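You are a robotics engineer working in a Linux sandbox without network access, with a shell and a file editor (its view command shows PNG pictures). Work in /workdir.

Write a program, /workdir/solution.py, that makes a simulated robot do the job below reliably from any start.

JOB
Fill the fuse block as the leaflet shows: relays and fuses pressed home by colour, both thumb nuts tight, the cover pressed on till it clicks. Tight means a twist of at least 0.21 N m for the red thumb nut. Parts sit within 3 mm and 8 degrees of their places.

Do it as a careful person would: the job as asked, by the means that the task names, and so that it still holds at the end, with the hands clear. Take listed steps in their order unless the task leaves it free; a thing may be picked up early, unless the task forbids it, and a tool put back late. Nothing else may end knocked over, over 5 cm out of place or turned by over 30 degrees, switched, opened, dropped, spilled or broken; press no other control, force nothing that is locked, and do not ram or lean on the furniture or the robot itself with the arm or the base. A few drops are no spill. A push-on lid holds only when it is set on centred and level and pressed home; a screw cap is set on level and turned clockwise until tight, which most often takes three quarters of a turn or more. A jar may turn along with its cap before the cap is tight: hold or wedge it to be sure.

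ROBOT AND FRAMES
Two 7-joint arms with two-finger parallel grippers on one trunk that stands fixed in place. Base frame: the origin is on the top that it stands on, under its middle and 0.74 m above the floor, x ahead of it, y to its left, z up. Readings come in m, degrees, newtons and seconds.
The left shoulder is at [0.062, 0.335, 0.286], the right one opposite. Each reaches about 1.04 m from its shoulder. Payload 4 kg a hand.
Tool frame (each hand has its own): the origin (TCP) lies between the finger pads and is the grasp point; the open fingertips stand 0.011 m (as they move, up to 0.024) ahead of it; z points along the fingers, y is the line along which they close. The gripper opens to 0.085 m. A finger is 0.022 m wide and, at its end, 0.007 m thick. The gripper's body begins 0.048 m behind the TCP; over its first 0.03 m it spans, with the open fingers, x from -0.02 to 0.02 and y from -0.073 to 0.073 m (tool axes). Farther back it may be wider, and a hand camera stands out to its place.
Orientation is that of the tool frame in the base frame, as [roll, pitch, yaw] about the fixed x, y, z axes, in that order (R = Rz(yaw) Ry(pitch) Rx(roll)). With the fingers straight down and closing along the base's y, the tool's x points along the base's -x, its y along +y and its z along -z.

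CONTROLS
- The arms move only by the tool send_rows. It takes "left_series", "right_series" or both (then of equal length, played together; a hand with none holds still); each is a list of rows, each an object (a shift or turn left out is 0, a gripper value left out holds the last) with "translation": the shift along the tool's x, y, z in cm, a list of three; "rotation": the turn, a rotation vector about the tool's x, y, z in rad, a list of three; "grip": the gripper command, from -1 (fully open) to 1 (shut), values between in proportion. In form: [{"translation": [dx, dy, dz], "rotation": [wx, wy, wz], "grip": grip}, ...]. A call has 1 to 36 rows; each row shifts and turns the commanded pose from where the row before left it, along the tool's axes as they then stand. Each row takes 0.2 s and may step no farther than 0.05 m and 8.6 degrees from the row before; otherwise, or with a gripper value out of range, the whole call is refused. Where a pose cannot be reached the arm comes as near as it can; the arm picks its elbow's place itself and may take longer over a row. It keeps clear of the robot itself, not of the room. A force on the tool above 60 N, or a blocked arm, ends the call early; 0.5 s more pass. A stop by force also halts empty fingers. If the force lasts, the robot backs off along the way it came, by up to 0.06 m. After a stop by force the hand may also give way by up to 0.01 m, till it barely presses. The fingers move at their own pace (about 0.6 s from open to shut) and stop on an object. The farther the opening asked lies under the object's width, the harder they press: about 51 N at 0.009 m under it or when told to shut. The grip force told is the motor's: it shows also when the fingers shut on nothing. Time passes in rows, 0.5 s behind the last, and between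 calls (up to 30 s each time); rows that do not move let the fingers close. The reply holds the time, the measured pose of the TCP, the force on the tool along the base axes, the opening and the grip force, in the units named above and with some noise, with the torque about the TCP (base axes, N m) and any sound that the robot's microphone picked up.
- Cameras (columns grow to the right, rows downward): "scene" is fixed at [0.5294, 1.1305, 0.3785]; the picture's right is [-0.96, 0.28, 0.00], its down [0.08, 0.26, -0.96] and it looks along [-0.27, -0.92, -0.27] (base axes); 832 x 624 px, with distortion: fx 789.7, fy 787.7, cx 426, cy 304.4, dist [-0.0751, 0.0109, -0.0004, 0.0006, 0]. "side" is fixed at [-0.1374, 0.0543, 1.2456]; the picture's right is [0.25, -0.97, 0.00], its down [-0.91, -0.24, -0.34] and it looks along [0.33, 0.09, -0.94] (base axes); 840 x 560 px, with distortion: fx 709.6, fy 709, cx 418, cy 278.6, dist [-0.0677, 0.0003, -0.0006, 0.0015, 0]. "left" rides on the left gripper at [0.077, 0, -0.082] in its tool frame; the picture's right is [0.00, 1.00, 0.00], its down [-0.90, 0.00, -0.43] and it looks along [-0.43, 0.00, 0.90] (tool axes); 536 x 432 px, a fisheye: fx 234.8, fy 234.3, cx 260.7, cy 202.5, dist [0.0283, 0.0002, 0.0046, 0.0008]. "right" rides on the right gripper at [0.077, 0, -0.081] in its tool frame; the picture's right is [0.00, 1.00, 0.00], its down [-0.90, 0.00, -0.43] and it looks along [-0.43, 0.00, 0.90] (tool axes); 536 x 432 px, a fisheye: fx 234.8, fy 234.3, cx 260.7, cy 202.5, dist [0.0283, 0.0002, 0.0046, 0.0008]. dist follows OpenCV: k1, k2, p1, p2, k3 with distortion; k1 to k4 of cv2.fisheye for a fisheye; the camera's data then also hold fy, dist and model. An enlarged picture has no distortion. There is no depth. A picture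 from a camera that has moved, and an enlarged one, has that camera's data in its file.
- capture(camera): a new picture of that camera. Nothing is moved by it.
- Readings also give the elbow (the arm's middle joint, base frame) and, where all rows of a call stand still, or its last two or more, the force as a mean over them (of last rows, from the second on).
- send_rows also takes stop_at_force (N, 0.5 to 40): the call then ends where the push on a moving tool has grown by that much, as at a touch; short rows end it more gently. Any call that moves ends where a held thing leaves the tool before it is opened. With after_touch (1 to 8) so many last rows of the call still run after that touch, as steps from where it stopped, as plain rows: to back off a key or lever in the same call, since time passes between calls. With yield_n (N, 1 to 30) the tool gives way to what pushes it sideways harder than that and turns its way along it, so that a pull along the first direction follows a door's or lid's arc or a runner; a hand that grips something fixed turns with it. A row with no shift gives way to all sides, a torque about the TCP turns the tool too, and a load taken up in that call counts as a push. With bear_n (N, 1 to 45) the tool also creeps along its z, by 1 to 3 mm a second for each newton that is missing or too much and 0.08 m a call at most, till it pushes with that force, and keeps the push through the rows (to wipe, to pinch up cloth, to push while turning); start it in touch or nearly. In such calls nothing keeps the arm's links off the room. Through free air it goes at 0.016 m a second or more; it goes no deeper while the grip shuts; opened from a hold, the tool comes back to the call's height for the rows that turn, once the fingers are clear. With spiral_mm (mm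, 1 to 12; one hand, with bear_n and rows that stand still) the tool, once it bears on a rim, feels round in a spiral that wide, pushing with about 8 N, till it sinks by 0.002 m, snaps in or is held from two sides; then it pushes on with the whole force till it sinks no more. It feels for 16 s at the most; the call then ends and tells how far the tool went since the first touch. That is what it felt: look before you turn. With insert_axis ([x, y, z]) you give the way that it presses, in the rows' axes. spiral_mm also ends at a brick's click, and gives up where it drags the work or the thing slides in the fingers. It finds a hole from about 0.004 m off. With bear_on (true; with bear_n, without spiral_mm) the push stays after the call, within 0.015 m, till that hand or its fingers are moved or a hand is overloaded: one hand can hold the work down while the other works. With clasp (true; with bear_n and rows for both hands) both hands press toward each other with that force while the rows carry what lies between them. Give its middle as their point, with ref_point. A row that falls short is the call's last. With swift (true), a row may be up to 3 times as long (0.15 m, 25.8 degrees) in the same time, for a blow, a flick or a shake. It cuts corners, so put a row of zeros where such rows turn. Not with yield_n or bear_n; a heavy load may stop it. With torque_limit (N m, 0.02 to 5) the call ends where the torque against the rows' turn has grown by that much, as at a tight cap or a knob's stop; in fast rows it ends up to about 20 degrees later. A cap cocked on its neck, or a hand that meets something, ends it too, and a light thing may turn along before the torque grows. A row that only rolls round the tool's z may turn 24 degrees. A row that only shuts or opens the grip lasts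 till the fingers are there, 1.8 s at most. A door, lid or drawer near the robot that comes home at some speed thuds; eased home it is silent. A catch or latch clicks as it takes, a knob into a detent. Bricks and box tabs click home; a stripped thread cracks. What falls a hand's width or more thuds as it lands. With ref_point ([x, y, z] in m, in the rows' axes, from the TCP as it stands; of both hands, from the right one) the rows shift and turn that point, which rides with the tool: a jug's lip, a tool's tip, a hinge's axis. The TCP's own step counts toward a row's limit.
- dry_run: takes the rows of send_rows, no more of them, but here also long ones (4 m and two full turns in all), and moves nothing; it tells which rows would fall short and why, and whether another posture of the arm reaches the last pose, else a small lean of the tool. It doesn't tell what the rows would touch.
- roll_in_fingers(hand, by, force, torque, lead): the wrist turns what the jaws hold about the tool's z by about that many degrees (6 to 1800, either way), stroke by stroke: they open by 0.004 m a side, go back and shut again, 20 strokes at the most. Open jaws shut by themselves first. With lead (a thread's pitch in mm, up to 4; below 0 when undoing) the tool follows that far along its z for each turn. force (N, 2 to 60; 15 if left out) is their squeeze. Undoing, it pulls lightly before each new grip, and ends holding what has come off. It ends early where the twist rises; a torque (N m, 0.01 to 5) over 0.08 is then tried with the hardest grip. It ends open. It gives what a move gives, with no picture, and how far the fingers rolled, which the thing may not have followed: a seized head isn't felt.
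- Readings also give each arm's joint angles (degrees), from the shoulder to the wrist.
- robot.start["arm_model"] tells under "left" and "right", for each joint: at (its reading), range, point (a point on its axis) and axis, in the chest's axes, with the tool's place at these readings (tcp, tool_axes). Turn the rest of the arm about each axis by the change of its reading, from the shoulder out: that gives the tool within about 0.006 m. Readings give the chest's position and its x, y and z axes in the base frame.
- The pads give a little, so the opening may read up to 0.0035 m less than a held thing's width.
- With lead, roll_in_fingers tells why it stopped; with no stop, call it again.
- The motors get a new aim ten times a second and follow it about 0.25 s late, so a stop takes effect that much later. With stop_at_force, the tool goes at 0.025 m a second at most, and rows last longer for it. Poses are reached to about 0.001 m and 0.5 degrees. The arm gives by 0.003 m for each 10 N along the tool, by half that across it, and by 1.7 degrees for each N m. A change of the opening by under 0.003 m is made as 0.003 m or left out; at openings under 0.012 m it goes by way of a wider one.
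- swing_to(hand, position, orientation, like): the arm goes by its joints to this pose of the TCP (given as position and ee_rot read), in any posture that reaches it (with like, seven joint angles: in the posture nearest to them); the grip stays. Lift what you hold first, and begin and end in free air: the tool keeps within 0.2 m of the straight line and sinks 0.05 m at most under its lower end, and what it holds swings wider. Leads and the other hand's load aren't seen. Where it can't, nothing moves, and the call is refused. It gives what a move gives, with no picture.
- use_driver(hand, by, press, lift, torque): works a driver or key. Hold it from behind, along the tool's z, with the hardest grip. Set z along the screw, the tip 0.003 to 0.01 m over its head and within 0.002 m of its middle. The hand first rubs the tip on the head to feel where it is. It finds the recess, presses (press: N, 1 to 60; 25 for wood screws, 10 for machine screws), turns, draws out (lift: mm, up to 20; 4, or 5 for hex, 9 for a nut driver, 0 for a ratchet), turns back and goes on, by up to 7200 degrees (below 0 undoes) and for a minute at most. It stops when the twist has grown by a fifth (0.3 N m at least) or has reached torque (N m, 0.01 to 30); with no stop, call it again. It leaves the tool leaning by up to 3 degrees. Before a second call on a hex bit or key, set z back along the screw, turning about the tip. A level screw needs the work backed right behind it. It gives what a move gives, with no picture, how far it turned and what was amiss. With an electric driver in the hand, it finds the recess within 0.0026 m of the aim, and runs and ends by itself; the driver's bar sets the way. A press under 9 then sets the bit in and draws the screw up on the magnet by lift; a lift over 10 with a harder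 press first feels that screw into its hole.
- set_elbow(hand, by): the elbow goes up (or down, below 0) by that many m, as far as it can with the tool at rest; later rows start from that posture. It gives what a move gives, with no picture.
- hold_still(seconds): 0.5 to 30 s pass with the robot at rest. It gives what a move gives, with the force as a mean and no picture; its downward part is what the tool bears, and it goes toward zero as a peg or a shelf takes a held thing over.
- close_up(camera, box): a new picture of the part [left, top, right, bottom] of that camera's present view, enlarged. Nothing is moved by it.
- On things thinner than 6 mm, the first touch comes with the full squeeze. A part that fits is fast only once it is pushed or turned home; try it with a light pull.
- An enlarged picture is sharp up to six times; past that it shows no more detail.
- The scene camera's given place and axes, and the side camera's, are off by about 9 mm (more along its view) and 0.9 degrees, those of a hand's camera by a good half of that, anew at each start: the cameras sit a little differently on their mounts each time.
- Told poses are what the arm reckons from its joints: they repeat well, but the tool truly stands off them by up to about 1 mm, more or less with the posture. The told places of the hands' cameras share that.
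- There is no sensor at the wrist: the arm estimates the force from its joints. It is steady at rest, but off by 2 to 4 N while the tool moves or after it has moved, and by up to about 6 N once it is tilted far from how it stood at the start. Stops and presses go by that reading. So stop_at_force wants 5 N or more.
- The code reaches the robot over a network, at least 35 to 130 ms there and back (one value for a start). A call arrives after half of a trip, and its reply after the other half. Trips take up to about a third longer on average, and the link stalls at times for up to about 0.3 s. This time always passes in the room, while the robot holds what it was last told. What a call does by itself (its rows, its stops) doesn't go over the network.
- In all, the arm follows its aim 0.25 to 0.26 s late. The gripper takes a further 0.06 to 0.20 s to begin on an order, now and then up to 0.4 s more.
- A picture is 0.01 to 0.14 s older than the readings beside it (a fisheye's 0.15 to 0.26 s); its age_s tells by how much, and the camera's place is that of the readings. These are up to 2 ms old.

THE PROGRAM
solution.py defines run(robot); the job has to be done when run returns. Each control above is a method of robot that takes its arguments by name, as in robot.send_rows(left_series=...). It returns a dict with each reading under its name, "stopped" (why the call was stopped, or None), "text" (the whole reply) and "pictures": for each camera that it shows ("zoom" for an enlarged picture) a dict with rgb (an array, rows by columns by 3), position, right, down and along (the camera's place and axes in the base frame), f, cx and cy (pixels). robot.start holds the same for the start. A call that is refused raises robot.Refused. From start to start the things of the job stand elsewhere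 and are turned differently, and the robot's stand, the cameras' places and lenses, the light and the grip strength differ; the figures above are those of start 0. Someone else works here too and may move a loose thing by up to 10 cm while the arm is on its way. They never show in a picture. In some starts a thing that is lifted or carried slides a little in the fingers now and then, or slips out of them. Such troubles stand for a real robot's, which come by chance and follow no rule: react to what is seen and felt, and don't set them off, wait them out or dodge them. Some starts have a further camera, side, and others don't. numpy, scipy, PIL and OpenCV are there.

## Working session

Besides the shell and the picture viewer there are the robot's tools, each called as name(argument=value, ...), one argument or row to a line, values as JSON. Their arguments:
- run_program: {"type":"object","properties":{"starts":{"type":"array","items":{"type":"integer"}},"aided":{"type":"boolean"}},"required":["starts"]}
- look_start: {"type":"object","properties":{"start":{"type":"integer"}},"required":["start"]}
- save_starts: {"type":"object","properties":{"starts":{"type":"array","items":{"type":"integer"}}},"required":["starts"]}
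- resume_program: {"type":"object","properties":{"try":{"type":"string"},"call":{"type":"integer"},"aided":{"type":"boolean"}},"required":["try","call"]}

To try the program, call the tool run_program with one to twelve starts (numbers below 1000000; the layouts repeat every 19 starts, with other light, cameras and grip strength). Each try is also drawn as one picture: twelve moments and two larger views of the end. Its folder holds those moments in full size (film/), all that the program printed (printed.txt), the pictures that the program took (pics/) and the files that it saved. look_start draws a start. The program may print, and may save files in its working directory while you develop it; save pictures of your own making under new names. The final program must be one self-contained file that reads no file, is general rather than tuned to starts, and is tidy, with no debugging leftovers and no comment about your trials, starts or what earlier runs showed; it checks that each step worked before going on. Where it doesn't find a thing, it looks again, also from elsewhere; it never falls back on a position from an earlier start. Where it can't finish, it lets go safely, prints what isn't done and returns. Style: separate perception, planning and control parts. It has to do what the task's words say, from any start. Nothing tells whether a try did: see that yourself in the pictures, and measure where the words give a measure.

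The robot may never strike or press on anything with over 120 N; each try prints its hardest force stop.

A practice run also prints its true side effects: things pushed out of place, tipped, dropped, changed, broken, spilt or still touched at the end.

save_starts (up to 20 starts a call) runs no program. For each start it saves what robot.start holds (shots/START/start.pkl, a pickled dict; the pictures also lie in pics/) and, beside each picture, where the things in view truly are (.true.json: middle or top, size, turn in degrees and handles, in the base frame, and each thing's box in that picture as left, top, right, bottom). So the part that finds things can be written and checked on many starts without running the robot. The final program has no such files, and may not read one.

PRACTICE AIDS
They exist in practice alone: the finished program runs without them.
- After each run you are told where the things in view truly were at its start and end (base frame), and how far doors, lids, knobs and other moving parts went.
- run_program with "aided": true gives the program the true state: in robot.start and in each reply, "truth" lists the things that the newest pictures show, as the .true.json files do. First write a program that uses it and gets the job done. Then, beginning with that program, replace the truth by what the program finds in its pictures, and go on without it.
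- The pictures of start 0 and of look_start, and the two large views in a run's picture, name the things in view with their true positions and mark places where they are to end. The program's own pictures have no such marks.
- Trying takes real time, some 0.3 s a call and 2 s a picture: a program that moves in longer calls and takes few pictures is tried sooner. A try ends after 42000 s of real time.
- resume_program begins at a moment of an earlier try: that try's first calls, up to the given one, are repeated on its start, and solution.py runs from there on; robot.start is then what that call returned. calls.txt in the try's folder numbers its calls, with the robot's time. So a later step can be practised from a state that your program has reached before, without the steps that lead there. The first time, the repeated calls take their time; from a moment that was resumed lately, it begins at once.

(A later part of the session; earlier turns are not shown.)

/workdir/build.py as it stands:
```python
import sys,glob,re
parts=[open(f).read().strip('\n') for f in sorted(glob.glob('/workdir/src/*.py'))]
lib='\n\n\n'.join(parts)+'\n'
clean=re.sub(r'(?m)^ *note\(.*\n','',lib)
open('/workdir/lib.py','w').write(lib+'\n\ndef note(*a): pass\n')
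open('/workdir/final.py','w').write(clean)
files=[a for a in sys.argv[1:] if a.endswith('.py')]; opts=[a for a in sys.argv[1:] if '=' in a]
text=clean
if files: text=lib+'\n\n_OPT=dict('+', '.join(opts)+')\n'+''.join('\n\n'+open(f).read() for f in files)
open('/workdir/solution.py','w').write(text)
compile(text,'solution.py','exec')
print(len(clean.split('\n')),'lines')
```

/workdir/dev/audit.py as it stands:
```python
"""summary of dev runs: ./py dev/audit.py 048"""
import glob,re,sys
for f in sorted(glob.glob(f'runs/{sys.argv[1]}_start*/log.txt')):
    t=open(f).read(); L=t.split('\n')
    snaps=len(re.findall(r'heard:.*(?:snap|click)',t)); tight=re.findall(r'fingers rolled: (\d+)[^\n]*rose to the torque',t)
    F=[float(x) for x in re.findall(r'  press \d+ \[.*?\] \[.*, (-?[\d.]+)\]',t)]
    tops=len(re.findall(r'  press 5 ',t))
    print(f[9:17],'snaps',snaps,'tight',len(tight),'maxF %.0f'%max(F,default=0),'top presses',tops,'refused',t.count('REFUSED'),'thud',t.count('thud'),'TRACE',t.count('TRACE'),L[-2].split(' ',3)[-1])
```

run_program(
  starts=[212,207,213,199,200,201,202,203,204,205,206,208],
  aided=true,
)

```text
start 212: the program ran to its end; ended at 1948 s after 845 calls; force stops 0; side effects: fb relay2 on the floor; picture: runs/058_start212/film.png
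truly, at the start (base frame, m): main fuse middle [0.333, -0.156, 0.028], turned -90.0 degrees; black plug-in relay middle [0.383, -0.072, 0.025], turned -90.0 degrees; grey plug-in relay middle [0.417, 0.085, 0.014], turned 153.0 degrees; green plug-in relay middle [0.383, -0.12, 0.025], turned -90.0 degrees; black plug-in relay middle [0.383, -0.168, 0.025], turned -90.0 degrees; grey plug-in relay middle [0.383, -0.024, 0.025], turned -90.0 degrees; orange maxi fuse middle [0.325, -0.056, 0.023], turned -90.0 degrees; blue maxi fuse middle [0.325, 0.028, 0.023], turned -90.0 degrees; green maxi fuse middle [0.325, -0.098, 0.023], turned -90.0 degrees; red maxi fuse middle [0.325, -0.014, 0.023], turned -90.0 degrees; red blade fuse middle [0.269, -0.055, 0.021], turned -90.0 degrees; blue blade fuse middle [0.137, 0.128, 0.002], turned -174.0 degrees; beige blade fuse middle [0.09, -0.099, 0.002], turned 114.0 degrees; yellow blade fuse middle [0.131, 0.036, 0.002], turned 21.0 degrees; blue blade fuse middle [0.196, -0.113, 0.002], turned 176.0 degrees; green blade fuse middle [0.174, -0.018, 0.002], turned -175.0 degrees
truly, at the end (base frame, m): main fuse middle [0.276, 0.159, 0.045], turned -90.0 degrees; black plug-in relay middle [0.359, 0.336, 0.055], turned -90.0 degrees; grey plug-in relay middle [0.583, -0.337, -0.726], turned -96.0 degrees; green plug-in relay middle [0.359, 0.24, 0.055], turned -90.0 degrees; black plug-in relay middle [0.359, 0.192, 0.055], turned -90.0 degrees; grey plug-in relay middle [0.359, 0.288, 0.055], turned -90.0 degrees; orange maxi fuse middle [0.3, 0.343, 0.054], turned -90.0 degrees; blue maxi fuse middle [0.3, 0.304, 0.054], turned -90.0 degrees; green maxi fuse middle [0.3, 0.265, 0.054], turned -90.0 degrees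; red maxi fuse middle [0.3, 0.226, 0.054], turned -90.0 degrees; red blade fuse middle [0.263, 0.349, 0.046], turned -90.0 degrees; blue blade fuse middle [0.263, 0.245, 0.047], turned 90.0 degrees; beige blade fuse middle [0.263, 0.297, 0.046], turned 90.0 degrees; yellow blade fuse middle [0.263, 0.271, 0.046], turned 90.0 degrees; blue blade fuse middle [0.263, 0.323, 0.046], turned 90.0 degrees; green blade fuse middle [0.263, 0.219, 0.046], turned 90.0 degrees
grey relay (SPARK): the right arm was stopped: stopped (right hand): the held thing left the tool; the commanded pose is now the measured one
grey relay (SPARK): no such part is to be seen
grey relay (SPARK): no such part is to be seen
Not done: grey relay (SPARK), black cover (top)

start 207: the program ran to its end; ended at 1562 s after 720 calls; force stops 0; side effects: none; picture: runs/058_start207/film.png
truly, at the start (base frame, m): main fuse middle [0.333, -0.156, 0.028], turned -90.0 degrees; black plug-in relay middle [0.536, 0.019, 0.014], turned 65.0 degrees; grey plug-in relay middle [0.383, 0.024, 0.025], turned -90.0 degrees; green plug-in relay middle [0.483, -0.1, 0.014], turned -104.0 degrees; black plug-in relay middle [0.594, -0.06, 0.014], turned -64.0 degrees; grey plug-in relay middle [0.465, -0.028, 0.014], turned -5.0 degrees; orange maxi fuse middle [0.325, -0.056, 0.023], turned -90.0 degrees; blue maxi fuse middle [0.321, 0.079, 0.004], turned -108.0 degrees; green maxi fuse middle [0.325, -0.098, 0.023], turned -90.0 degrees; red maxi fuse middle [0.325, -0.014, 0.023], turned -90.0 degrees; red blade fuse middle [0.269, -0.055, 0.021], turned -90.0 degrees; blue blade fuse middle [0.109, 0.086, 0.002], turned -161.0 degrees; beige blade fuse middle [0.269, -0.113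, 0.021], turned -90.0 degrees; yellow blade fuse middle [0.269, 0.003, 0.021], turned -90.0 degrees; blue blade fuse middle [0.269, -0.084, 0.021], turned -90.0 degrees; green blade fuse middle [0.269, -0.026, 0.021], turned -90.0 degrees
truly, at the end (base frame, m): main fuse middle [0.277, 0.159, 0.045], turned -90.0 degrees; black plug-in relay middle [0.359, 0.192, 0.055], turned -90.0 degrees; grey plug-in relay middle [0.359, 0.288, 0.055], turned -90.0 degrees; green plug-in relay middle [0.359, 0.24, 0.055], turned -90.0 degrees; black plug-in relay middle [0.359, 0.336, 0.055], turned -90.0 degrees; grey plug-in relay middle [0.359, 0.144, 0.055], turned -90.0 degrees; orange maxi fuse middle [0.3, 0.343, 0.054], turned -90.0 degrees; blue maxi fuse middle [0.3, 0.304, 0.054], turned 90.0 degrees; green maxi fuse middle [0.3, 0.265, 0.054], turned -90.0 degrees; red maxi fuse middle [0.3, 0.226, 0.054], turned -90.0 degrees; red blade fuse middle [0.263, 0.349, 0.046], turned -90.0 degrees; blue blade fuse middle [0.263, 0.245, 0.046], turned -90.0 degrees; beige blade fuse middle [0.263, 0.297, 0.046], turned -90.0 degrees; yellow blade fuse middle [0.263, 0.271, 0.046], turned -90.0 degrees; blue blade fuse middle [0.263, 0.323, 0.046], turned -90.0 degrees; green blade fuse middle [0.263, 0.219, 0.046], turned -90.0 degrees
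The fuse block is filled and covered.

start 213: the program ran to its end; ended at 1535 s after 701 calls; force stops 0; side effects: none; picture: runs/058_start213/film.png
truly, at the start (base frame, m): main fuse middle [0.333, -0.156, 0.028], turned -90.0 degrees; black plug-in relay middle [0.383, -0.072, 0.025], turned -90.0 degrees; grey plug-in relay middle [0.441, 0.036, 0.014], turned 104.0 degrees; green plug-in relay middle [0.509, -0.129, 0.014], turned -121.0 degrees; black plug-in relay middle [0.36, -0.227, 0.014], turned 163.0 degrees; grey plug-in relay middle [0.383, -0.024, 0.025], turned -90.0 degrees; orange maxi fuse middle [0.325, -0.056, 0.023], turned -90.0 degrees; blue maxi fuse middle [0.325, 0.028, 0.023], turned -90.0 degrees; green maxi fuse middle [0.325, -0.098, 0.023], turned -90.0 degrees; red maxi fuse middle [0.325, -0.014, 0.023], turned -90.0 degrees; red blade fuse middle [0.178, -0.039, 0.002], turned 165.0 degrees; blue blade fuse middle [0.269, 0.032, 0.021], turned -90.0 degrees; beige blade fuse middle [0.269, -0.113, 0.021], turned -90.0 degrees; yellow blade fuse middle [0.269, 0.003, 0.021], turned -90.0 degrees; blue blade fuse middle [0.095, -0.083, 0.002], turned -42.0 degrees; green blade fuse middle [0.269, -0.026, 0.021], turned -90.0 degrees
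truly, at the end (base frame, m): main fuse middle [0.277, 0.159, 0.045], turned -90.0 degrees; black plug-in relay middle [0.359, 0.336, 0.055], turned -90.0 degrees; grey plug-in relay middle [0.358, 0.144, 0.056], turned -90.0 degrees; green plug-in relay middle [0.359, 0.24, 0.055], turned -90.0 degrees; black plug-in relay middle [0.359, 0.192, 0.055], turned -90.0 degrees; grey plug-in relay middle [0.359, 0.288, 0.055], turned -90.0 degrees; orange maxi fuse middle [0.3, 0.343, 0.054], turned -90.0 degrees; blue maxi fuse middle [0.3, 0.304, 0.054], turned -90.0 degrees; green maxi fuse middle [0.3, 0.265, 0.054], turned -90.0 degrees; red maxi fuse middle [0.3, 0.226, 0.054], turned -90.0 degrees; red blade fuse middle [0.263, 0.349, 0.046], turned 90.0 degrees; blue blade fuse middle [0.263, 0.323, 0.046], turned -90.0 degrees; beige blade fuse middle [0.263, 0.297, 0.046], turned -90.0 degrees; yellow blade fuse middle [0.263, 0.271, 0.046], turned -90.0 degrees; blue blade fuse middle [0.263, 0.245, 0.046], turned 90.0 degrees; green blade fuse middle [0.263, 0.219, 0.046], turned -90.0 degrees
The fuse block is filled and covered.

start 199: the program ran to its end; ended at 2034 s after 885 calls; force stops 0; side effects: none; picture: runs/058_start199/film.png
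truly, at the start (base frame, m): main fuse middle [0.202, -0.175, 0.028], turned -85.0 degrees; black plug-in relay middle [0.464, -0.073, 0.014], turned 99.0 degrees; grey plug-in relay middle [0.359, 0.023, 0.014], turned -167.0 degrees; green plug-in relay middle [0.375, -0.138, 0.014], turned 111.0 degrees; black plug-in relay middle [0.289, -0.268, 0.014], turned -137.0 degrees; grey plug-in relay middle [0.292, -0.055, 0.014], turned -158.0 degrees; orange maxi fuse middle [0.186, -0.076, 0.023], turned -85.0 degrees; blue maxi fuse middle [0.332, 0.09, 0.004], turned -21.0 degrees; green maxi fuse middle [0.189, -0.117, 0.023], turned -85.0 degrees; red maxi fuse middle [0.182, -0.034, 0.023], turned -85.0 degrees; red blade fuse middle [0.13, -0.079, 0.021], turned -85.0 degrees; blue blade fuse middle [0.199, 0.086, 0.002], turned 24.0 degrees; beige blade fuse middle [0.135, -0.137, 0.021], turned -85.0 degrees; yellow blade fuse middle [0.125, -0.022, 0.021], turned -85.0 degrees; blue blade fuse middle [0.132, -0.108, 0.021], turned -85.0 degrees; green blade fuse middle [0.127, -0.05, 0.021], turned -85.0 degrees
truly, at the end (base frame, m): main fuse middle [0.177, 0.158, 0.045], turned -90.0 degrees; black plug-in relay middle [0.259, 0.336, 0.055], turned -90.0 degrees; grey plug-in relay middle [0.259, 0.288, 0.055], turned -90.0 degrees; green plug-in relay middle [0.259, 0.24, 0.055], turned -90.0 degrees; black plug-in relay middle [0.259, 0.192, 0.055], turned -90.0 degrees; grey plug-in relay middle [0.259, 0.144, 0.055], turned -91.0 degrees; orange maxi fuse middle [0.2, 0.343, 0.054], turned 90.0 degrees; blue maxi fuse middle [0.2, 0.304, 0.054], turned 90.0 degrees; green maxi fuse middle [0.2, 0.265, 0.054], turned 90.0 degrees; red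 maxi fuse middle [0.2, 0.226, 0.054], turned -90.0 degrees; red blade fuse middle [0.163, 0.349, 0.047], turned 90.0 degrees; blue blade fuse middle [0.163, 0.245, 0.046], turned -90.0 degrees; beige blade fuse middle [0.163, 0.297, 0.046], turned 90.0 degrees; yellow blade fuse middle [0.163, 0.271, 0.047], turned -90.0 degrees; blue blade fuse middle [0.163, 0.323, 0.046], turned 90.0 degrees; green blade fuse middle [0.163, 0.219, 0.046], turned -90.0 degrees
black relay (START): the right arm was stopped: stopped (right hand): the held thing left the tool; the commanded pose is now the measured one
The fuse block is filled and covered.

start 200: the program ran to its end; ended at 1787 s after 785 calls; force stops 0; side effects: none; picture: runs/058_start200/film.png
truly, at the start (base frame, m): main fuse middle [0.345, -0.176, 0.028], turned -95.0 degrees; black plug-in relay middle [0.402, -0.097, 0.025], turned -95.0 degrees; grey plug-in relay middle [0.426, 0.09, 0.014], turned -61.0 degrees; green plug-in relay middle [0.398, -0.144, 0.025], turned -95.0 degrees; black plug-in relay middle [0.394, -0.192, 0.025], turned -95.0 degrees; grey plug-in relay middle [0.406, -0.049, 0.025], turned -95.0 degrees; orange maxi fuse middle [0.345, -0.076, 0.023], turned -95.0 degrees; blue maxi fuse middle [0.222, 0.209, 0.004], turned -167.0 degrees; green maxi fuse middle [0.342, -0.118, 0.023], turned -95.0 degrees; red maxi fuse middle [0.349, -0.034, 0.023], turned -95.0 degrees; red blade fuse middle [0.13, 0.004, 0.002], turned -43.0 degrees; blue blade fuse middle [0.172, 0.094, 0.002], turned 169.0 degrees; beige blade fuse middle [0.105, -0.052, 0.002], turned 160.0 degrees; yellow blade fuse middle [0.141, 0.214, 0.002], turned 6.0 degrees; blue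 blade fuse middle [0.287, -0.099, 0.021], turned -95.0 degrees; green blade fuse middle [0.164, -0.052, 0.002], turned 163.0 degrees
truly, at the end (base frame, m): main fuse middle [0.277, 0.159, 0.045], turned -90.0 degrees; black plug-in relay middle [0.359, 0.336, 0.055], turned -90.0 degrees; grey plug-in relay middle [0.359, 0.144, 0.055], turned -90.0 degrees; green plug-in relay middle [0.359, 0.24, 0.055], turned -90.0 degrees; black plug-in relay middle [0.359, 0.192, 0.055], turned -90.0 degrees; grey plug-in relay middle [0.359, 0.288, 0.055], turned -90.0 degrees; orange maxi fuse middle [0.3, 0.343, 0.054], turned -90.0 degrees; blue maxi fuse middle [0.3, 0.304, 0.054], turned 90.0 degrees; green maxi fuse middle [0.3, 0.265, 0.054], turned -90.0 degrees; red maxi fuse middle [0.3, 0.226, 0.054], turned -90.0 degrees; red blade fuse middle [0.263, 0.349, 0.046], turned 90.0 degrees; blue blade fuse middle [0.263, 0.245, 0.046], turned 90.0 degrees; beige blade fuse middle [0.263, 0.297, 0.046], turned 90.0 degrees; yellow blade fuse middle [0.263, 0.271, 0.046], turned 90.0 degrees; blue blade fuse middle [0.263, 0.323, 0.046], turned -90.0 degrees; green blade fuse middle [0.263, 0.219, 0.046], turned 90.0 degrees
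red blade fuse (10 A): the red blade fuse is no longer where it was
The fuse block is filled and covered.

start 201: the program ran to its end; ended at 1537 s after 701 calls; force stops 0; side effects: none; picture: runs/058_start201/film.png
truly, at the start (base frame, m): main fuse middle [0.348, -0.204, 0.028], turned -103.0 degrees; black plug-in relay middle [0.415, -0.133, 0.025], turned -103.0 degrees; grey plug-in relay middle [0.44, 0.018, 0.014], turned 76.0 degrees; green plug-in relay middle [0.405, -0.18, 0.025], turned -103.0 degrees; black plug-in relay middle [0.394, -0.227, 0.025], turned -103.0 degrees; grey plug-in relay middle [0.426, -0.086, 0.025], turned -103.0 degrees; orange maxi fuse middle [0.362, -0.105, 0.023], turned -103.0 degrees; blue maxi fuse middle [0.38, -0.023, 0.023], turned -103.0 degrees; green maxi fuse middle [0.353, -0.146, 0.023], turned -103.0 degrees; red maxi fuse middle [0.371, -0.064, 0.023], turned -103.0 degrees; red blade fuse middle [0.308, -0.091, 0.021], turned -103.0 degrees; blue blade fuse middle [0.175, 0.066, 0.002], turned 64.0 degrees; beige blade fuse middle [0.079, -0.096, 0.002], turned -22.0 degrees; yellow blade fuse middle [0.316, 0.094, 0.002], turned 88.0 degrees; blue blade fuse middle [0.301, -0.12, 0.021], turned -103.0 degrees; green blade fuse middle [0.172, -0.018, 0.002], turned -34.0 degrees
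truly, at the end (base frame, m): main fuse middle [0.277, 0.158, 0.045], turned -90.0 degrees; black plug-in relay middle [0.359, 0.336, 0.055], turned -90.0 degrees; grey plug-in relay middle [0.359, 0.144, 0.055], turned -90.0 degrees; green plug-in relay middle [0.359, 0.24, 0.055], turned -91.0 degrees; black plug-in relay middle [0.359, 0.192, 0.055], turned -90.0 degrees; grey plug-in relay middle [0.359, 0.288, 0.055], turned -90.0 degrees; orange maxi fuse middle [0.3, 0.343, 0.054], turned 90.0 degrees; blue maxi fuse middle [0.3, 0.304, 0.054], turned -90.0 degrees; green maxi fuse middle [0.3, 0.265, 0.054], turned -90.0 degrees; red maxi fuse middle [0.3, 0.226, 0.054], turned -90.0 degrees; red blade fuse middle [0.263, 0.349, 0.046], turned -90.0 degrees; blue blade fuse middle [0.263, 0.245, 0.046], turned 90.0 degrees; beige blade fuse middle [0.263, 0.297, 0.046], turned 90.0 degrees; yellow blade fuse middle [0.263, 0.271, 0.046], turned 90.0 degrees; blue blade fuse middle [0.263, 0.323, 0.046], turned -90.0 degrees; green blade fuse middle [0.263, 0.219, 0.046], turned 90.0 degrees
beige blade fuse (5 A): the beige blade fuse is no longer where it was
The fuse block is filled and covered.

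start 202: the program ran to its end; ended at 1564 s after 712 calls; force stops 0; side effects: none; picture: runs/058_start202/film.png
truly, at the start (base frame, m): main fuse middle [0.333, -0.156, 0.028], turned -90.0 degrees; black plug-in relay middle [0.383, -0.072, 0.025], turned -90.0 degrees; grey plug-in relay middle [0.447, 0.037, 0.014], turned -147.0 degrees; green plug-in relay middle [0.383, -0.12, 0.025], turned -90.0 degrees; black plug-in relay middle [0.383, -0.168, 0.025], turned -90.0 degrees; grey plug-in relay middle [0.383, -0.024, 0.025], turned -90.0 degrees; orange maxi fuse middle [0.325, -0.056, 0.023], turned -90.0 degrees; blue maxi fuse middle [0.325, 0.028, 0.023], turned -90.0 degrees; green maxi fuse middle [0.325, -0.098, 0.023], turned -90.0 degrees; red maxi fuse middle [0.325, -0.014, 0.023], turned -90.0 degrees; red blade fuse middle [0.175, 0.065, 0.002], turned 168.0 degrees; blue blade fuse middle [0.196, 0.203, 0.002], turned 85.0 degrees; beige blade fuse middle [0.1, 0.008, 0.002], turned 75.0 degrees; yellow blade fuse middle [0.224, 0.156, 0.002], turned 15.0 degrees; blue blade fuse middle [0.176, 0.015, 0.002], turned -159.0 degrees; green blade fuse middle [0.269, -0.026, 0.021], turned -90.0 degrees
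truly, at the end (base frame, m): main fuse middle [0.277, 0.159, 0.045], turned -90.0 degrees; black plug-in relay middle [0.359, 0.336, 0.055], turned -90.0 degrees; grey plug-in relay middle [0.359, 0.144, 0.056], turned -90.0 degrees; green plug-in relay middle [0.359, 0.24, 0.055], turned -90.0 degrees; black plug-in relay middle [0.359, 0.192, 0.055], turned -90.0 degrees; grey plug-in relay middle [0.359, 0.288, 0.055], turned -90.0 degrees; orange maxi fuse middle [0.3, 0.343, 0.054], turned -90.0 degrees; blue maxi fuse middle [0.3, 0.304, 0.054], turned -90.0 degrees; green maxi fuse middle [0.3, 0.265, 0.054], turned -90.0 degrees; red maxi fuse middle [0.3, 0.226, 0.054], turned -90.0 degrees; red blade fuse middle [0.263, 0.349, 0.046], turned 90.0 degrees; blue blade fuse middle [0.263, 0.245, 0.046], turned 90.0 degrees; beige blade fuse middle [0.263, 0.297, 0.046], turned 90.0 degrees; yellow blade fuse middle [0.263, 0.271, 0.047], turned 90.0 degrees; blue blade fuse middle [0.263, 0.323, 0.046], turned 90.0 degrees; green blade fuse middle [0.263, 0.219, 0.046], turned -90.0 degrees
The fuse block is filled and covered.

start 203: the program ran to its end; ended at 2125 s after 905 calls; force stops 0; side effects: none; picture: runs/058_start203/film.png
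truly, at the start (base frame, m): main fuse middle [0.333, -0.456, 0.028], turned -90.0 degrees; black plug-in relay middle [0.383, -0.372, 0.025], turned -90.0 degrees; grey plug-in relay middle [0.442, -0.263, 0.014], turned 61.0 degrees; green plug-in relay middle [0.383, -0.42, 0.025], turned -90.0 degrees; black plug-in relay middle [0.469, -0.547, 0.014], turned 25.0 degrees; grey plug-in relay middle [0.383, -0.324, 0.025], turned -90.0 degrees; orange maxi fuse middle [0.325, -0.356, 0.023], turned -90.0 degrees; blue maxi fuse middle [0.325, -0.272, 0.023], turned -90.0 degrees; green maxi fuse middle [0.325, -0.398, 0.023], turned -90.0 degrees; red maxi fuse middle [0.325, -0.314, 0.023], turned -90.0 degrees; red blade fuse middle [0.135, -0.297, 0.002], turned -164.0 degrees; blue blade fuse middle [0.165, -0.185, 0.002], turned 44.0 degrees; beige blade fuse middle [0.269, -0.413, 0.021], turned -90.0 degrees; yellow blade fuse middle [0.219, -0.269, 0.002], turned 60.0 degrees; blue blade fuse middle [0.19, -0.409, 0.002], turned 112.0 degrees; green blade fuse middle [0.129, -0.246, 0.002], turned 28.0 degrees
truly, at the end (base frame, m): main fuse middle [0.277, -0.142, 0.045], turned -90.0 degrees; black plug-in relay middle [0.359, -0.108, 0.055], turned -89.0 degrees; grey plug-in relay middle [0.359, -0.156, 0.055], turned -89.0 degrees; green plug-in relay middle [0.359, -0.06, 0.055], turned -89.0 degrees; black plug-in relay middle [0.359, 0.036, 0.055], turned -90.0 degrees; grey plug-in relay middle [0.359, -0.012, 0.055], turned -90.0 degrees; orange maxi fuse middle [0.3, 0.043, 0.054], turned -90.0 degrees; blue maxi fuse middle [0.3, 0.004, 0.054], turned -90.0 degrees; green maxi fuse middle [0.3, -0.035, 0.054], turned 90.0 degrees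; red maxi fuse middle [0.3, -0.074, 0.054], turned -90.0 degrees; red blade fuse middle [0.263, 0.049, 0.046], turned 90.0 degrees; blue blade fuse middle [0.263, 0.023, 0.046], turned 90.0 degrees; beige blade fuse middle [0.263, -0.003, 0.046], turned 90.0 degrees; yellow blade fuse middle [0.263, -0.029, 0.046], turned 90.0 degrees; blue blade fuse middle [0.263, -0.055, 0.046], turned -90.0 degrees; green blade fuse middle [0.263, -0.081, 0.046], turned 90.0 degrees
black relay (MAIN): the right arm was stopped: stopped (right hand): the held thing left the tool; the commanded pose is now the measured one
The fuse block is filled and covered.

start 204: the program ran to its end; ended at 1681 s after 765 calls; force stops 0; side effects: none; picture: runs/058_start204/film.png
truly, at the start (base frame, m): main fuse middle [0.333, -0.156, 0.028], turned -90.0 degrees; black plug-in relay middle [0.383, -0.072, 0.025], turned -90.0 degrees; grey plug-in relay middle [0.476, -0.036, 0.014], turned 162.0 degrees; green plug-in relay middle [0.383, -0.12, 0.025], turned -90.0 degrees; black plug-in relay middle [0.311, -0.241, 0.014], turned 24.0 degrees; grey plug-in relay middle [0.383, -0.024, 0.025], turned -90.0 degrees; orange maxi fuse middle [0.325, -0.056, 0.023], turned -90.0 degrees; blue maxi fuse middle [0.348, 0.082, 0.004], turned -77.0 degrees; green maxi fuse middle [0.325, -0.098, 0.023], turned -90.0 degrees; red maxi fuse middle [0.325, -0.014, 0.023], turned -90.0 degrees; red blade fuse middle [0.15, 0.065, 0.002], turned -156.0 degrees; blue blade fuse middle [0.118, 0.185, 0.002], turned 9.0 degrees; beige blade fuse middle [0.269, -0.113, 0.021], turned -90.0 degrees; yellow blade fuse middle [0.211, 0.09, 0.002], turned -25.0 degrees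; blue blade fuse middle [0.099, 0.027, 0.002], turned 31.0 degrees; green blade fuse middle [0.269, -0.026, 0.021], turned -90.0 degrees
truly, at the end (base frame, m): main fuse middle [0.277, 0.159, 0.045], turned -90.0 degrees; black plug-in relay middle [0.359, 0.336, 0.055], turned -90.0 degrees; grey plug-in relay middle [0.359, 0.144, 0.055], turned -90.0 degrees; green plug-in relay middle [0.359, 0.24, 0.055], turned -90.0 degrees; black plug-in relay middle [0.359, 0.192, 0.055], turned -91.0 degrees; grey plug-in relay middle [0.359, 0.288, 0.055], turned -90.0 degrees; orange maxi fuse middle [0.3, 0.343, 0.054], turned -90.0 degrees; blue maxi fuse middle [0.3, 0.304, 0.054], turned 90.0 degrees; green maxi fuse middle [0.3, 0.265, 0.054], turned -90.0 degrees; red maxi fuse middle [0.3, 0.226, 0.054], turned -90.0 degrees; red blade fuse middle [0.263, 0.349, 0.046], turned 90.0 degrees; blue blade fuse middle [0.263, 0.323, 0.047], turned -90.0 degrees; beige blade fuse middle [0.263, 0.297, 0.046], turned -90.0 degrees; yellow blade fuse middle [0.263, 0.271, 0.046], turned 90.0 degrees; blue blade fuse middle [0.263, 0.245, 0.046], turned 90.0 degrees; green blade fuse middle [0.263, 0.219, 0.046], turned -90.0 degrees
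The fuse block is filled and covered.

start 205: the program ran to its end; ended at 1866 s after 802 calls; force stops 0; side effects: none; picture: runs/058_start205/film.png
truly, at the start (base frame, m): main fuse middle [0.333, -0.556, 0.028], turned -90.0 degrees; black plug-in relay middle [0.442, -0.468, 0.014], turned -111.0 degrees; grey plug-in relay middle [0.478, -0.377, 0.014], turned 17.0 degrees; green plug-in relay middle [0.383, -0.52, 0.025], turned -90.0 degrees; black plug-in relay middle [0.383, -0.568, 0.025], turned -90.0 degrees; grey plug-in relay middle [0.383, -0.424, 0.025], turned -90.0 degrees; orange maxi fuse middle [0.325, -0.456, 0.023], turned -90.0 degrees; blue maxi fuse middle [0.328, -0.316, 0.004], turned -161.0 degrees; green maxi fuse middle [0.325, -0.498, 0.023], turned -90.0 degrees; red maxi fuse middle [0.325, -0.414, 0.023], turned -90.0 degrees; red blade fuse middle [0.269, -0.455, 0.021], turned -90.0 degrees; blue blade fuse middle [0.169, -0.311, 0.002], turned 129.0 degrees; beige blade fuse middle [0.269, -0.513, 0.021], turned -90.0 degrees; yellow blade fuse middle [0.224, -0.306, 0.002], turned -106.0 degrees; blue blade fuse middle [0.117, -0.411, 0.002], turned -21.0 degrees; green blade fuse middle [0.269, -0.426, 0.021], turned -90.0 degrees
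truly, at the end (base frame, m): main fuse middle [0.277, -0.241, 0.045], turned 89.0 degrees; black plug-in relay middle [0.359, -0.208, 0.055], turned -90.0 degrees; grey plug-in relay middle [0.359, -0.256, 0.055], turned -90.0 degrees; green plug-in relay middle [0.359, -0.16, 0.055], turned -90.0 degrees; black plug-in relay middle [0.359, -0.064, 0.055], turned -90.0 degrees; grey plug-in relay middle [0.359, -0.112, 0.055], turned -90.0 degrees; orange maxi fuse middle [0.3, -0.057, 0.054], turned -90.0 degrees; blue maxi fuse middle [0.3, -0.096, 0.054], turned 90.0 degrees; green maxi fuse middle [0.3, -0.135, 0.054], turned -90.0 degrees; red maxi fuse middle [0.3, -0.174, 0.054], turned 90.0 degrees; red blade fuse middle [0.263, -0.051, 0.047], turned 90.0 degrees; blue blade fuse middle [0.263, -0.077, 0.046], turned 90.0 degrees; beige blade fuse middle [0.263, -0.103, 0.047], turned 90.0 degrees; yellow blade fuse middle [0.263, -0.129, 0.046], turned 90.0 degrees; blue blade fuse middle [0.263, -0.155, 0.046], turned -90.0 degrees; green blade fuse middle [0.263, -0.181, 0.046], turned 90.0 degrees
blue blade fuse (15 A): the left hand did not get hold of the blue blade fuse
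The fuse block is filled and covered.

start 206: the program ran to its end; ended at 1636 s after 742 calls; force stops 0; side effects: none; picture: runs/058_start206/film.png
truly, at the start (base frame, m): main fuse middle [0.349, -0.175, 0.028], turned -88.0 degrees; black plug-in relay middle [0.396, -0.09, 0.025], turned -88.0 degrees; grey plug-in relay middle [0.219, 0.104, 0.014], turned -169.0 degrees; green plug-in relay middle [0.397, -0.137, 0.025], turned -88.0 degrees; black plug-in relay middle [0.399, -0.185, 0.025], turned -88.0 degrees; grey plug-in relay middle [0.394, -0.042, 0.025], turned -88.0 degrees; orange maxi fuse middle [0.337, -0.076, 0.023], turned -88.0 degrees; blue maxi fuse middle [0.209, 0.173, 0.004], turned -146.0 degrees; green maxi fuse middle [0.339, -0.118, 0.023], turned -88.0 degrees; red maxi fuse middle [0.335, -0.034, 0.023], turned -88.0 degrees; red blade fuse middle [0.288, 0.082, 0.002], turned -65.0 degrees; blue blade fuse middle [0.143, -0.012, 0.002], turned -5.0 degrees; beige blade fuse middle [0.152, -0.119, 0.002], turned -163.0 degrees; yellow blade fuse middle [0.167, 0.084, 0.002], turned 127.0 degrees; blue blade fuse middle [0.103, 0.086, 0.002], turned -81.0 degrees; green blade fuse middle [0.28, -0.048, 0.021], turned -88.0 degrees
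truly, at the end (base frame, m): main fuse middle [0.278, 0.159, 0.045], turned -90.0 degrees; black plug-in relay middle [0.359, 0.336, 0.055], turned -90.0 degrees; grey plug-in relay middle [0.359, 0.144, 0.055], turned -90.0 degrees; green plug-in relay middle [0.359, 0.24, 0.055], turned -90.0 degrees; black plug-in relay middle [0.359, 0.192, 0.055], turned -90.0 degrees; grey plug-in relay middle [0.359, 0.288, 0.055], turned -90.0 degrees; orange maxi fuse middle [0.3, 0.343, 0.054], turned 90.0 degrees; blue maxi fuse middle [0.3, 0.304, 0.054], turned 90.0 degrees; green maxi fuse middle [0.3, 0.265, 0.054], turned -90.0 degrees; red maxi fuse middle [0.3, 0.226, 0.054], turned -90.0 degrees; red blade fuse middle [0.263, 0.349, 0.046], turned 90.0 degrees; blue blade fuse middle [0.263, 0.323, 0.046], turned 90.0 degrees; beige blade fuse middle [0.263, 0.297, 0.046], turned 90.0 degrees; yellow blade fuse middle [0.263, 0.271, 0.046], turned 90.0 degrees; blue blade fuse middle [0.263, 0.245, 0.047], turned 90.0 degrees; green blade fuse middle [0.263, 0.219, 0.046], turned -90.0 degrees
The fuse block is filled and covered.

start 208: the program ran to its end; ended at 1607 s after 733 calls; force stops 0; side effects: none; picture: runs/058_start208/film.png
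truly, at the start (base frame, m): main fuse middle [0.283, -0.156, 0.028], turned -90.0 degrees; black plug-in relay middle [0.499, -0.075, 0.014], turned 79.0 degrees; grey plug-in relay middle [0.416, 0.097, 0.014], turned 121.0 degrees; green plug-in relay middle [0.333, -0.12, 0.025], turned -90.0 degrees; black plug-in relay middle [0.437, -0.088, 0.014], turned 94.0 degrees; grey plug-in relay middle [0.409, -0.025, 0.014], turned -79.0 degrees; orange maxi fuse middle [0.275, -0.056, 0.023], turned -90.0 degrees; blue maxi fuse middle [0.275, 0.076, 0.004], turned -4.0 degrees; green maxi fuse middle [0.275, -0.098, 0.023], turned -90.0 degrees; red maxi fuse middle [0.275, -0.014, 0.023], turned -90.0 degrees; red blade fuse middle [0.219, -0.055, 0.021], turned -90.0 degrees; blue blade fuse middle [0.138, 0.182, 0.002], turned 65.0 degrees; beige blade fuse middle [0.219, -0.113, 0.021], turned -90.0 degrees; yellow blade fuse middle [0.134, -0.049, 0.002], turned 3.0 degrees; blue blade fuse middle [0.219, -0.084, 0.021], turned -90.0 degrees; green blade fuse middle [0.219, -0.026, 0.021], turned -90.0 degrees
truly, at the end (base frame, m): main fuse middle [0.227, 0.159, 0.045], turned -90.0 degrees; black plug-in relay middle [0.309, 0.192, 0.055], turned -90.0 degrees; grey plug-in relay middle [0.309, 0.144, 0.055], turned -90.0 degrees; green plug-in relay middle [0.308, 0.24, 0.055], turned -90.0 degrees; black plug-in relay middle [0.309, 0.336, 0.055], turned -90.0 degrees; grey plug-in relay middle [0.308, 0.288, 0.056], turned -90.0 degrees; orange maxi fuse middle [0.25, 0.343, 0.054], turned -90.0 degrees; blue maxi fuse middle [0.25, 0.304, 0.054], turned 90.0 degrees; green maxi fuse middle [0.25, 0.265, 0.054], turned -90.0 degrees; red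 maxi fuse middle [0.25, 0.226, 0.054], turned -90.0 degrees; red blade fuse middle [0.213, 0.349, 0.046], turned -90.0 degrees; blue blade fuse middle [0.213, 0.245, 0.047], turned 90.0 degrees; beige blade fuse middle [0.213, 0.297, 0.046], turned 90.0 degrees; yellow blade fuse middle [0.213, 0.271, 0.046], turned 90.0 degrees; blue blade fuse middle [0.213, 0.323, 0.046], turned -90.0 degrees; green blade fuse middle [0.213, 0.219, 0.046], turned -90.0 degrees
The fuse block is filled and covered.
```

```bash
cd /workdir && python build.py && grep -n -B12 -A4 'left the tool' runs/058_start212/log.txt | cut -c1-210 | head -40; ./py dev/audit.py 058 | cut -c1-220 | tail -30
```

```text
2781 lines
93-#245 t766 v50    press 20 [-0.1  0.3 -2.5] [1.0, 0.8, 21.0]
94-#246 t768 v50     send_rows left F [2.6, 0.0, 22.3] w 0.028 heard: snap
95-#246 t768 v50    press 27 [ 0.1  0.3 -6.4] [2.6, 0.0, 22.3]
96-#247 t769 v50    press 33 [ 0.2  0.1 -7.6] [0.3, 0.7, 37.9]
97-#251 t773 v51 look_at black relay off [ 0.2  0.4 -0.2] ang 0.8 q 0.95
98-#251 t773 v51 snapshot seat 7 real 949
99-#251 t773 v51 pick_for == grey relay (SPARK): right pass at [0.422 0.082 0.014] q0.77 up -0.00 lean 0 gripcost 0.2 cpu 2.3
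100-#262 t795 v53 shut right w 28.0 for 28.0
101-#264 t797 v53     REFUSED right [ 0.422 -0.013  0.154] [ 16.  31.   0. 119. -74.  45. -44.] swing_to was refused: it found no way there; nothing moved
102-#265 t797 v53     REFUSED right [ 0.422 -0.013  0.154] [ 16.  31.   0. 119. -74.  45. -44.] swing_to was refused: it found no way there; nothing moved
103-#267 t803 v53     REFUSED right [ 0.422 -0.013  0.154] [ 16.  31.   0. 119. -74.  45. -44.] swing_to was refused: it found no way there; nothing moved
104-#269 t805 v53     REFUSED right [ 0.422 -0.013  0.154] [ 16.  31.   0. 119. -74.  45. -44.] swing_to was refused: it found no way there; nothing moved
105:#271 t813 v53     swing_to right F [-0.6, 0.2, 0.1] w 0.0 heard: thud stopped (right hand): the held thing left the tool; the commanded pose is now the measured one
106:#271 t813 v53 PRINT grey relay (SPARK): the right arm was stopped: stopped (right hand): the held thing left the tool; the commanded pose is now the measured one
107-#271 t813 v53 snapshot seat 7 real 990
108-#272 t817 v53     swing_to right F [-0.4, 0.1, 1.2] w 0.0 heard: thud
109-#343 t948 v77 PRINT grey relay (SPARK): no such part is to be seen
110-#343 t948 v77 snapshot seat 7 real 1207
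start199 snaps 16 tight 2 maxF 48 top presses 0 refused 10 thud 1 TRACE 0 END real 2620 cpu 173
start200 snaps 16 tight 2 maxF 51 top presses 0 refused 4 thud 0 TRACE 0 END real 2315 cpu 246
start201 snaps 16 tight 2 maxF 47 top presses 0 refused 0 thud 0 TRACE 0 END real 2026 cpu 145
start202 snaps 16 tight 2 maxF 47 top presses 0 refused 0 thud 0 TRACE 0 END real 2032 cpu 171
start203 snaps 16 tight 2 maxF 42 top presses 0 refused 9 thud 0 TRACE 0 END real 2817 cpu 334
start204 snaps 16 tight 2 maxF 50 top presses 0 refused 4 thud 0 TRACE 0 END real 2209 cpu 178
start205 snaps 16 tight 2 maxF 46 top presses 0 refused 0 thud 0 TRACE 0 END real 2509 cpu 272
start206 snaps 16 tight 2 maxF 45 top presses 0 refused 2 thud 0 TRACE 0 END real 2083 cpu 173
start207 snaps 16 tight 2 maxF 47 top presses 0 refused 0 thud 0 TRACE 0 END real 1947 cpu 126
start208 snaps 16 tight 2 maxF 45 top presses 0 refused 0 thud 0 TRACE 0 END real 2038 cpu 137
start212 snaps 14 tight 2 maxF 47 top presses 0 refused 8 thud 2 TRACE 0 END real 2658 cpu 386
start213 snaps 16 tight 2 maxF 44 top presses 0 refused 0 thud 0 TRACE 0 END real 1951 cpu 137
```

```bash
cd /workdir && ls && wc -l src/*
```

```text
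bak
base.py
build.py
cal14.npy
dev
dim.py
dump.py
dv.py
ed.py
final.py
kin.py
kin2.py
lg
lib.py
meas.py
mont.py
old
pics
py
runs
scenes
shots
showv.py
solution.py
src
start0
sweep.py
v
    32 src/00_head.py
    67 src/10_frames.py
   262 src/20_things.py
    23 src/22_hand.py
    92 src/30_view.py
   143 src/32_fit.py
   137 src/34_overview.py
    87 src/36_slots.py
   331 src/38_parts.py
    49 src/39_scene.py
   106 src/40_kin.py
   138 src/42_route.py
   419 src/44_grips.py
   192 src/60_control.py
   211 src/70_survey.py
   215 src/72_handling.py
   180 src/74_fitting.py
    72 src/80_job.py
  2756 total
```

```bash
cd /workdir && cat src/42_route.py
```

```text
# ======================================================================================
# Planning: room to move, routes and places to look from
# ======================================================================================

def room(moving, bodies, enough=0.03):
    """The least distance from some bodies to others, but no more than enough."""
    least = enough
    for pair in itertools.product(moving, bodies):
        (first, first_pose), (second, second_pose) = pair
        apart = np.linalg.norm(carry(first_pose, first.middle) - carry(second_pose, second.middle))
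        if apart > first.radius + second.radius + least:
            continue
        for (shape, pose), (other, other_pose) in (pair, pair[::-1]):
            points = carry(invert(other_pose) @ pose, shape.skeleton)
            near = np.all((points > other.bounds[0] - least) & (points < other.bounds[1] + least), 1)
            if near.any():
                least = min(least, other.distances(points[near]).min())
    return least


def lowest(bodies):
    return min(carry(pose, shape.corners)[:, 2].min() for shape, pose in bodies)


def tipped(heading, lean):
    """The turn that tips fingers which point down towards a heading."""
    return turn('z', heading) @ turn('y', -lean) @ turn('z', -heading)


@dataclass
class Stance:
    """A tool pose with the posture that one arm takes for it."""
    arm: 'Arm'
    pose: np.ndarray
    joints: np.ndarray
    strain: float

    @property
    def travel(self):
        return np.abs(self.joints - self.arm.joints).max()


def stance(arm, pose):
    joints, strain = arm.chain.posture(pose)
    return None if joints is None else Stance(arm, pose, joints, strain)


def arms_apart(first, first_joints, second, second_joints):
    """The least distance between the middle lines of two arms, up to their wrists."""
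    a, b = first.chain.spine(first_joints), second.chain.spine(second_joints)
    return np.linalg.norm(a[:, None] - b, axis=2).min()


class Router:
    """Finds ways for one arm between the things, and places from which it sees them."""
    MARGIN = 22 * MM

    def __init__(self, scene):
        self.scene = scene

    def room_at(self, arm, pose, joints, heed_partner=True):
        bodies, partner = self.scene.bodies(), arm.partner
        least = lowest(arm.bodies(pose))
        if heed_partner:
            bodies = bodies + partner.bodies(partner.pose)
            least = min(least, arms_apart(arm, joints, partner, partner.joints) - 0.1)
        return min(least, room(arm.bodies(pose), bodies))

    def routes(self, goal, detours):
        """The free ones among the first so many ways to a goal, as lists of stances to swing through."""
        arm = goal.arm
        ends = Stance(arm, arm.pose, arm.joints, 0), goal
        rooms = [self.room_at(arm, end.pose, end.joints) for end in ends]

        def is_free(joints):
            pose = arm.chain.forward(joints)[0]
            margins = [least - 0.3 * abs(least) + 0.05 * gap_between(pose, end.pose)[0] for least, end in zip(rooms, ends)]
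            return self.room_at(arm, pose, joints) >= min(self.MARGIN, *margins)

        for detour in itertools.islice(self.detours(*ends), detours if rooms[1] > 2 * MM else 0):
            pieces = list(itertools.pairwise([ends[0], *detour, goal]))
            if all(detour) and all(is_free(joints) for a, b in pieces for joints in steps(a.joints, b.joints, 3)):
                yield [leg for a, b in pieces for leg in self.legs(a, b)]

    @staticmethod
    def detours(start, goal):
        """Lists of stances to go by, from none to far-fetched ones; None stands for one out of reach."""
        arm, chance = goal.arm, np.random.default_rng(0)

        def raised(pose, height):
            return stance(arm, shift(z=max(height - pose[2, 3], 0.03)) @ pose)

        yield []
        for height in (0.22, 0.34):
            yield [raised(between(start.pose, goal.pose, 0.5), height)]
            yield [raised(start.pose, height)]
            yield [raised(goal.pose, height)]
            yield [raised(start.pose, height), raised(goal.pose, height)]
        while True:
            spot = chance.uniform([0.25, -0.1, 0.2], [0.55, 0.6, 0.5]) * [1, arm.outward, 1]
            aside = stance(arm, downward(spot, chance.uniform(-120, 120)))
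            yield [aside]
            yield [stance(arm, backed(start.pose, 0.08)), aside, stance(arm, backed(goal.pose, 0.08))]

    @staticmethod
    def legs(start, end):
        """Split a swing until the tool stays near the straight line in each piece."""
        chain = end.arm.chain
        joints = (start.joints + end.joints) / 2
        middle = Stance(end.arm, chain.forward(joints)[0], joints, 0)
        ends = np.array([start.pose[:3, 3], end.pose[:3, 3]])
        if np.linalg.norm(middle.pose[:3, 3] - ends.mean(0)) < 0.12 and middle.pose[2, 3] > ends[:, 2].min() - 0.03:
            return [end]
        return Router.legs(start, middle) + Router.legs(middle, end)

    def viewpoints(self, arms, target, distance, cost=None):
        """Stances from which a camera sees the target from that far, the handiest first."""
        options = []
        for arm, yaw, lean, slant in itertools.product(arms, range(0, 360, 30), (0, 18, -18, 36), (20, 0)):
            away = target - arm.chain.shoulder
            pose = tipped(np.degrees(np.arctan2(away[1], away[0])), lean) @ downward((0, 0, 0), yaw)
            sight = (pose @ turn('y', -slant))[:3, 2]
            pose[:3, 3] = target - distance * sight - carry(pose, NOMINAL_MOUNT[:3, 3])
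            option = stance(arm, pose)
            if option and option.strain < 9:
                total = option.strain + option.travel / 40 + 8 * (1 + sight[2]) + (cost(pose, sight) if cost else 0)
                options.append((total, len(options), option))
        for _, _, option in sorted(options):
            eye = carry(option.pose, NOMINAL_MOUNT[:3, 3])
            if (lowest(option.arm.bodies(option.pose)) > 0.09
                    and self.room_at(option.arm, option.pose, option.joints, False) >= self.MARGIN
                    and not hidden(target[None] + 0.02 * UP, eye, self.scene.fixtures).any()):
                yield option


def steps(start, end, stride):
    """Evenly spaced postures after start, up to end."""
    return np.linspace(start, end, int(np.abs(end - start).max() // stride) + 2)[1:]
```

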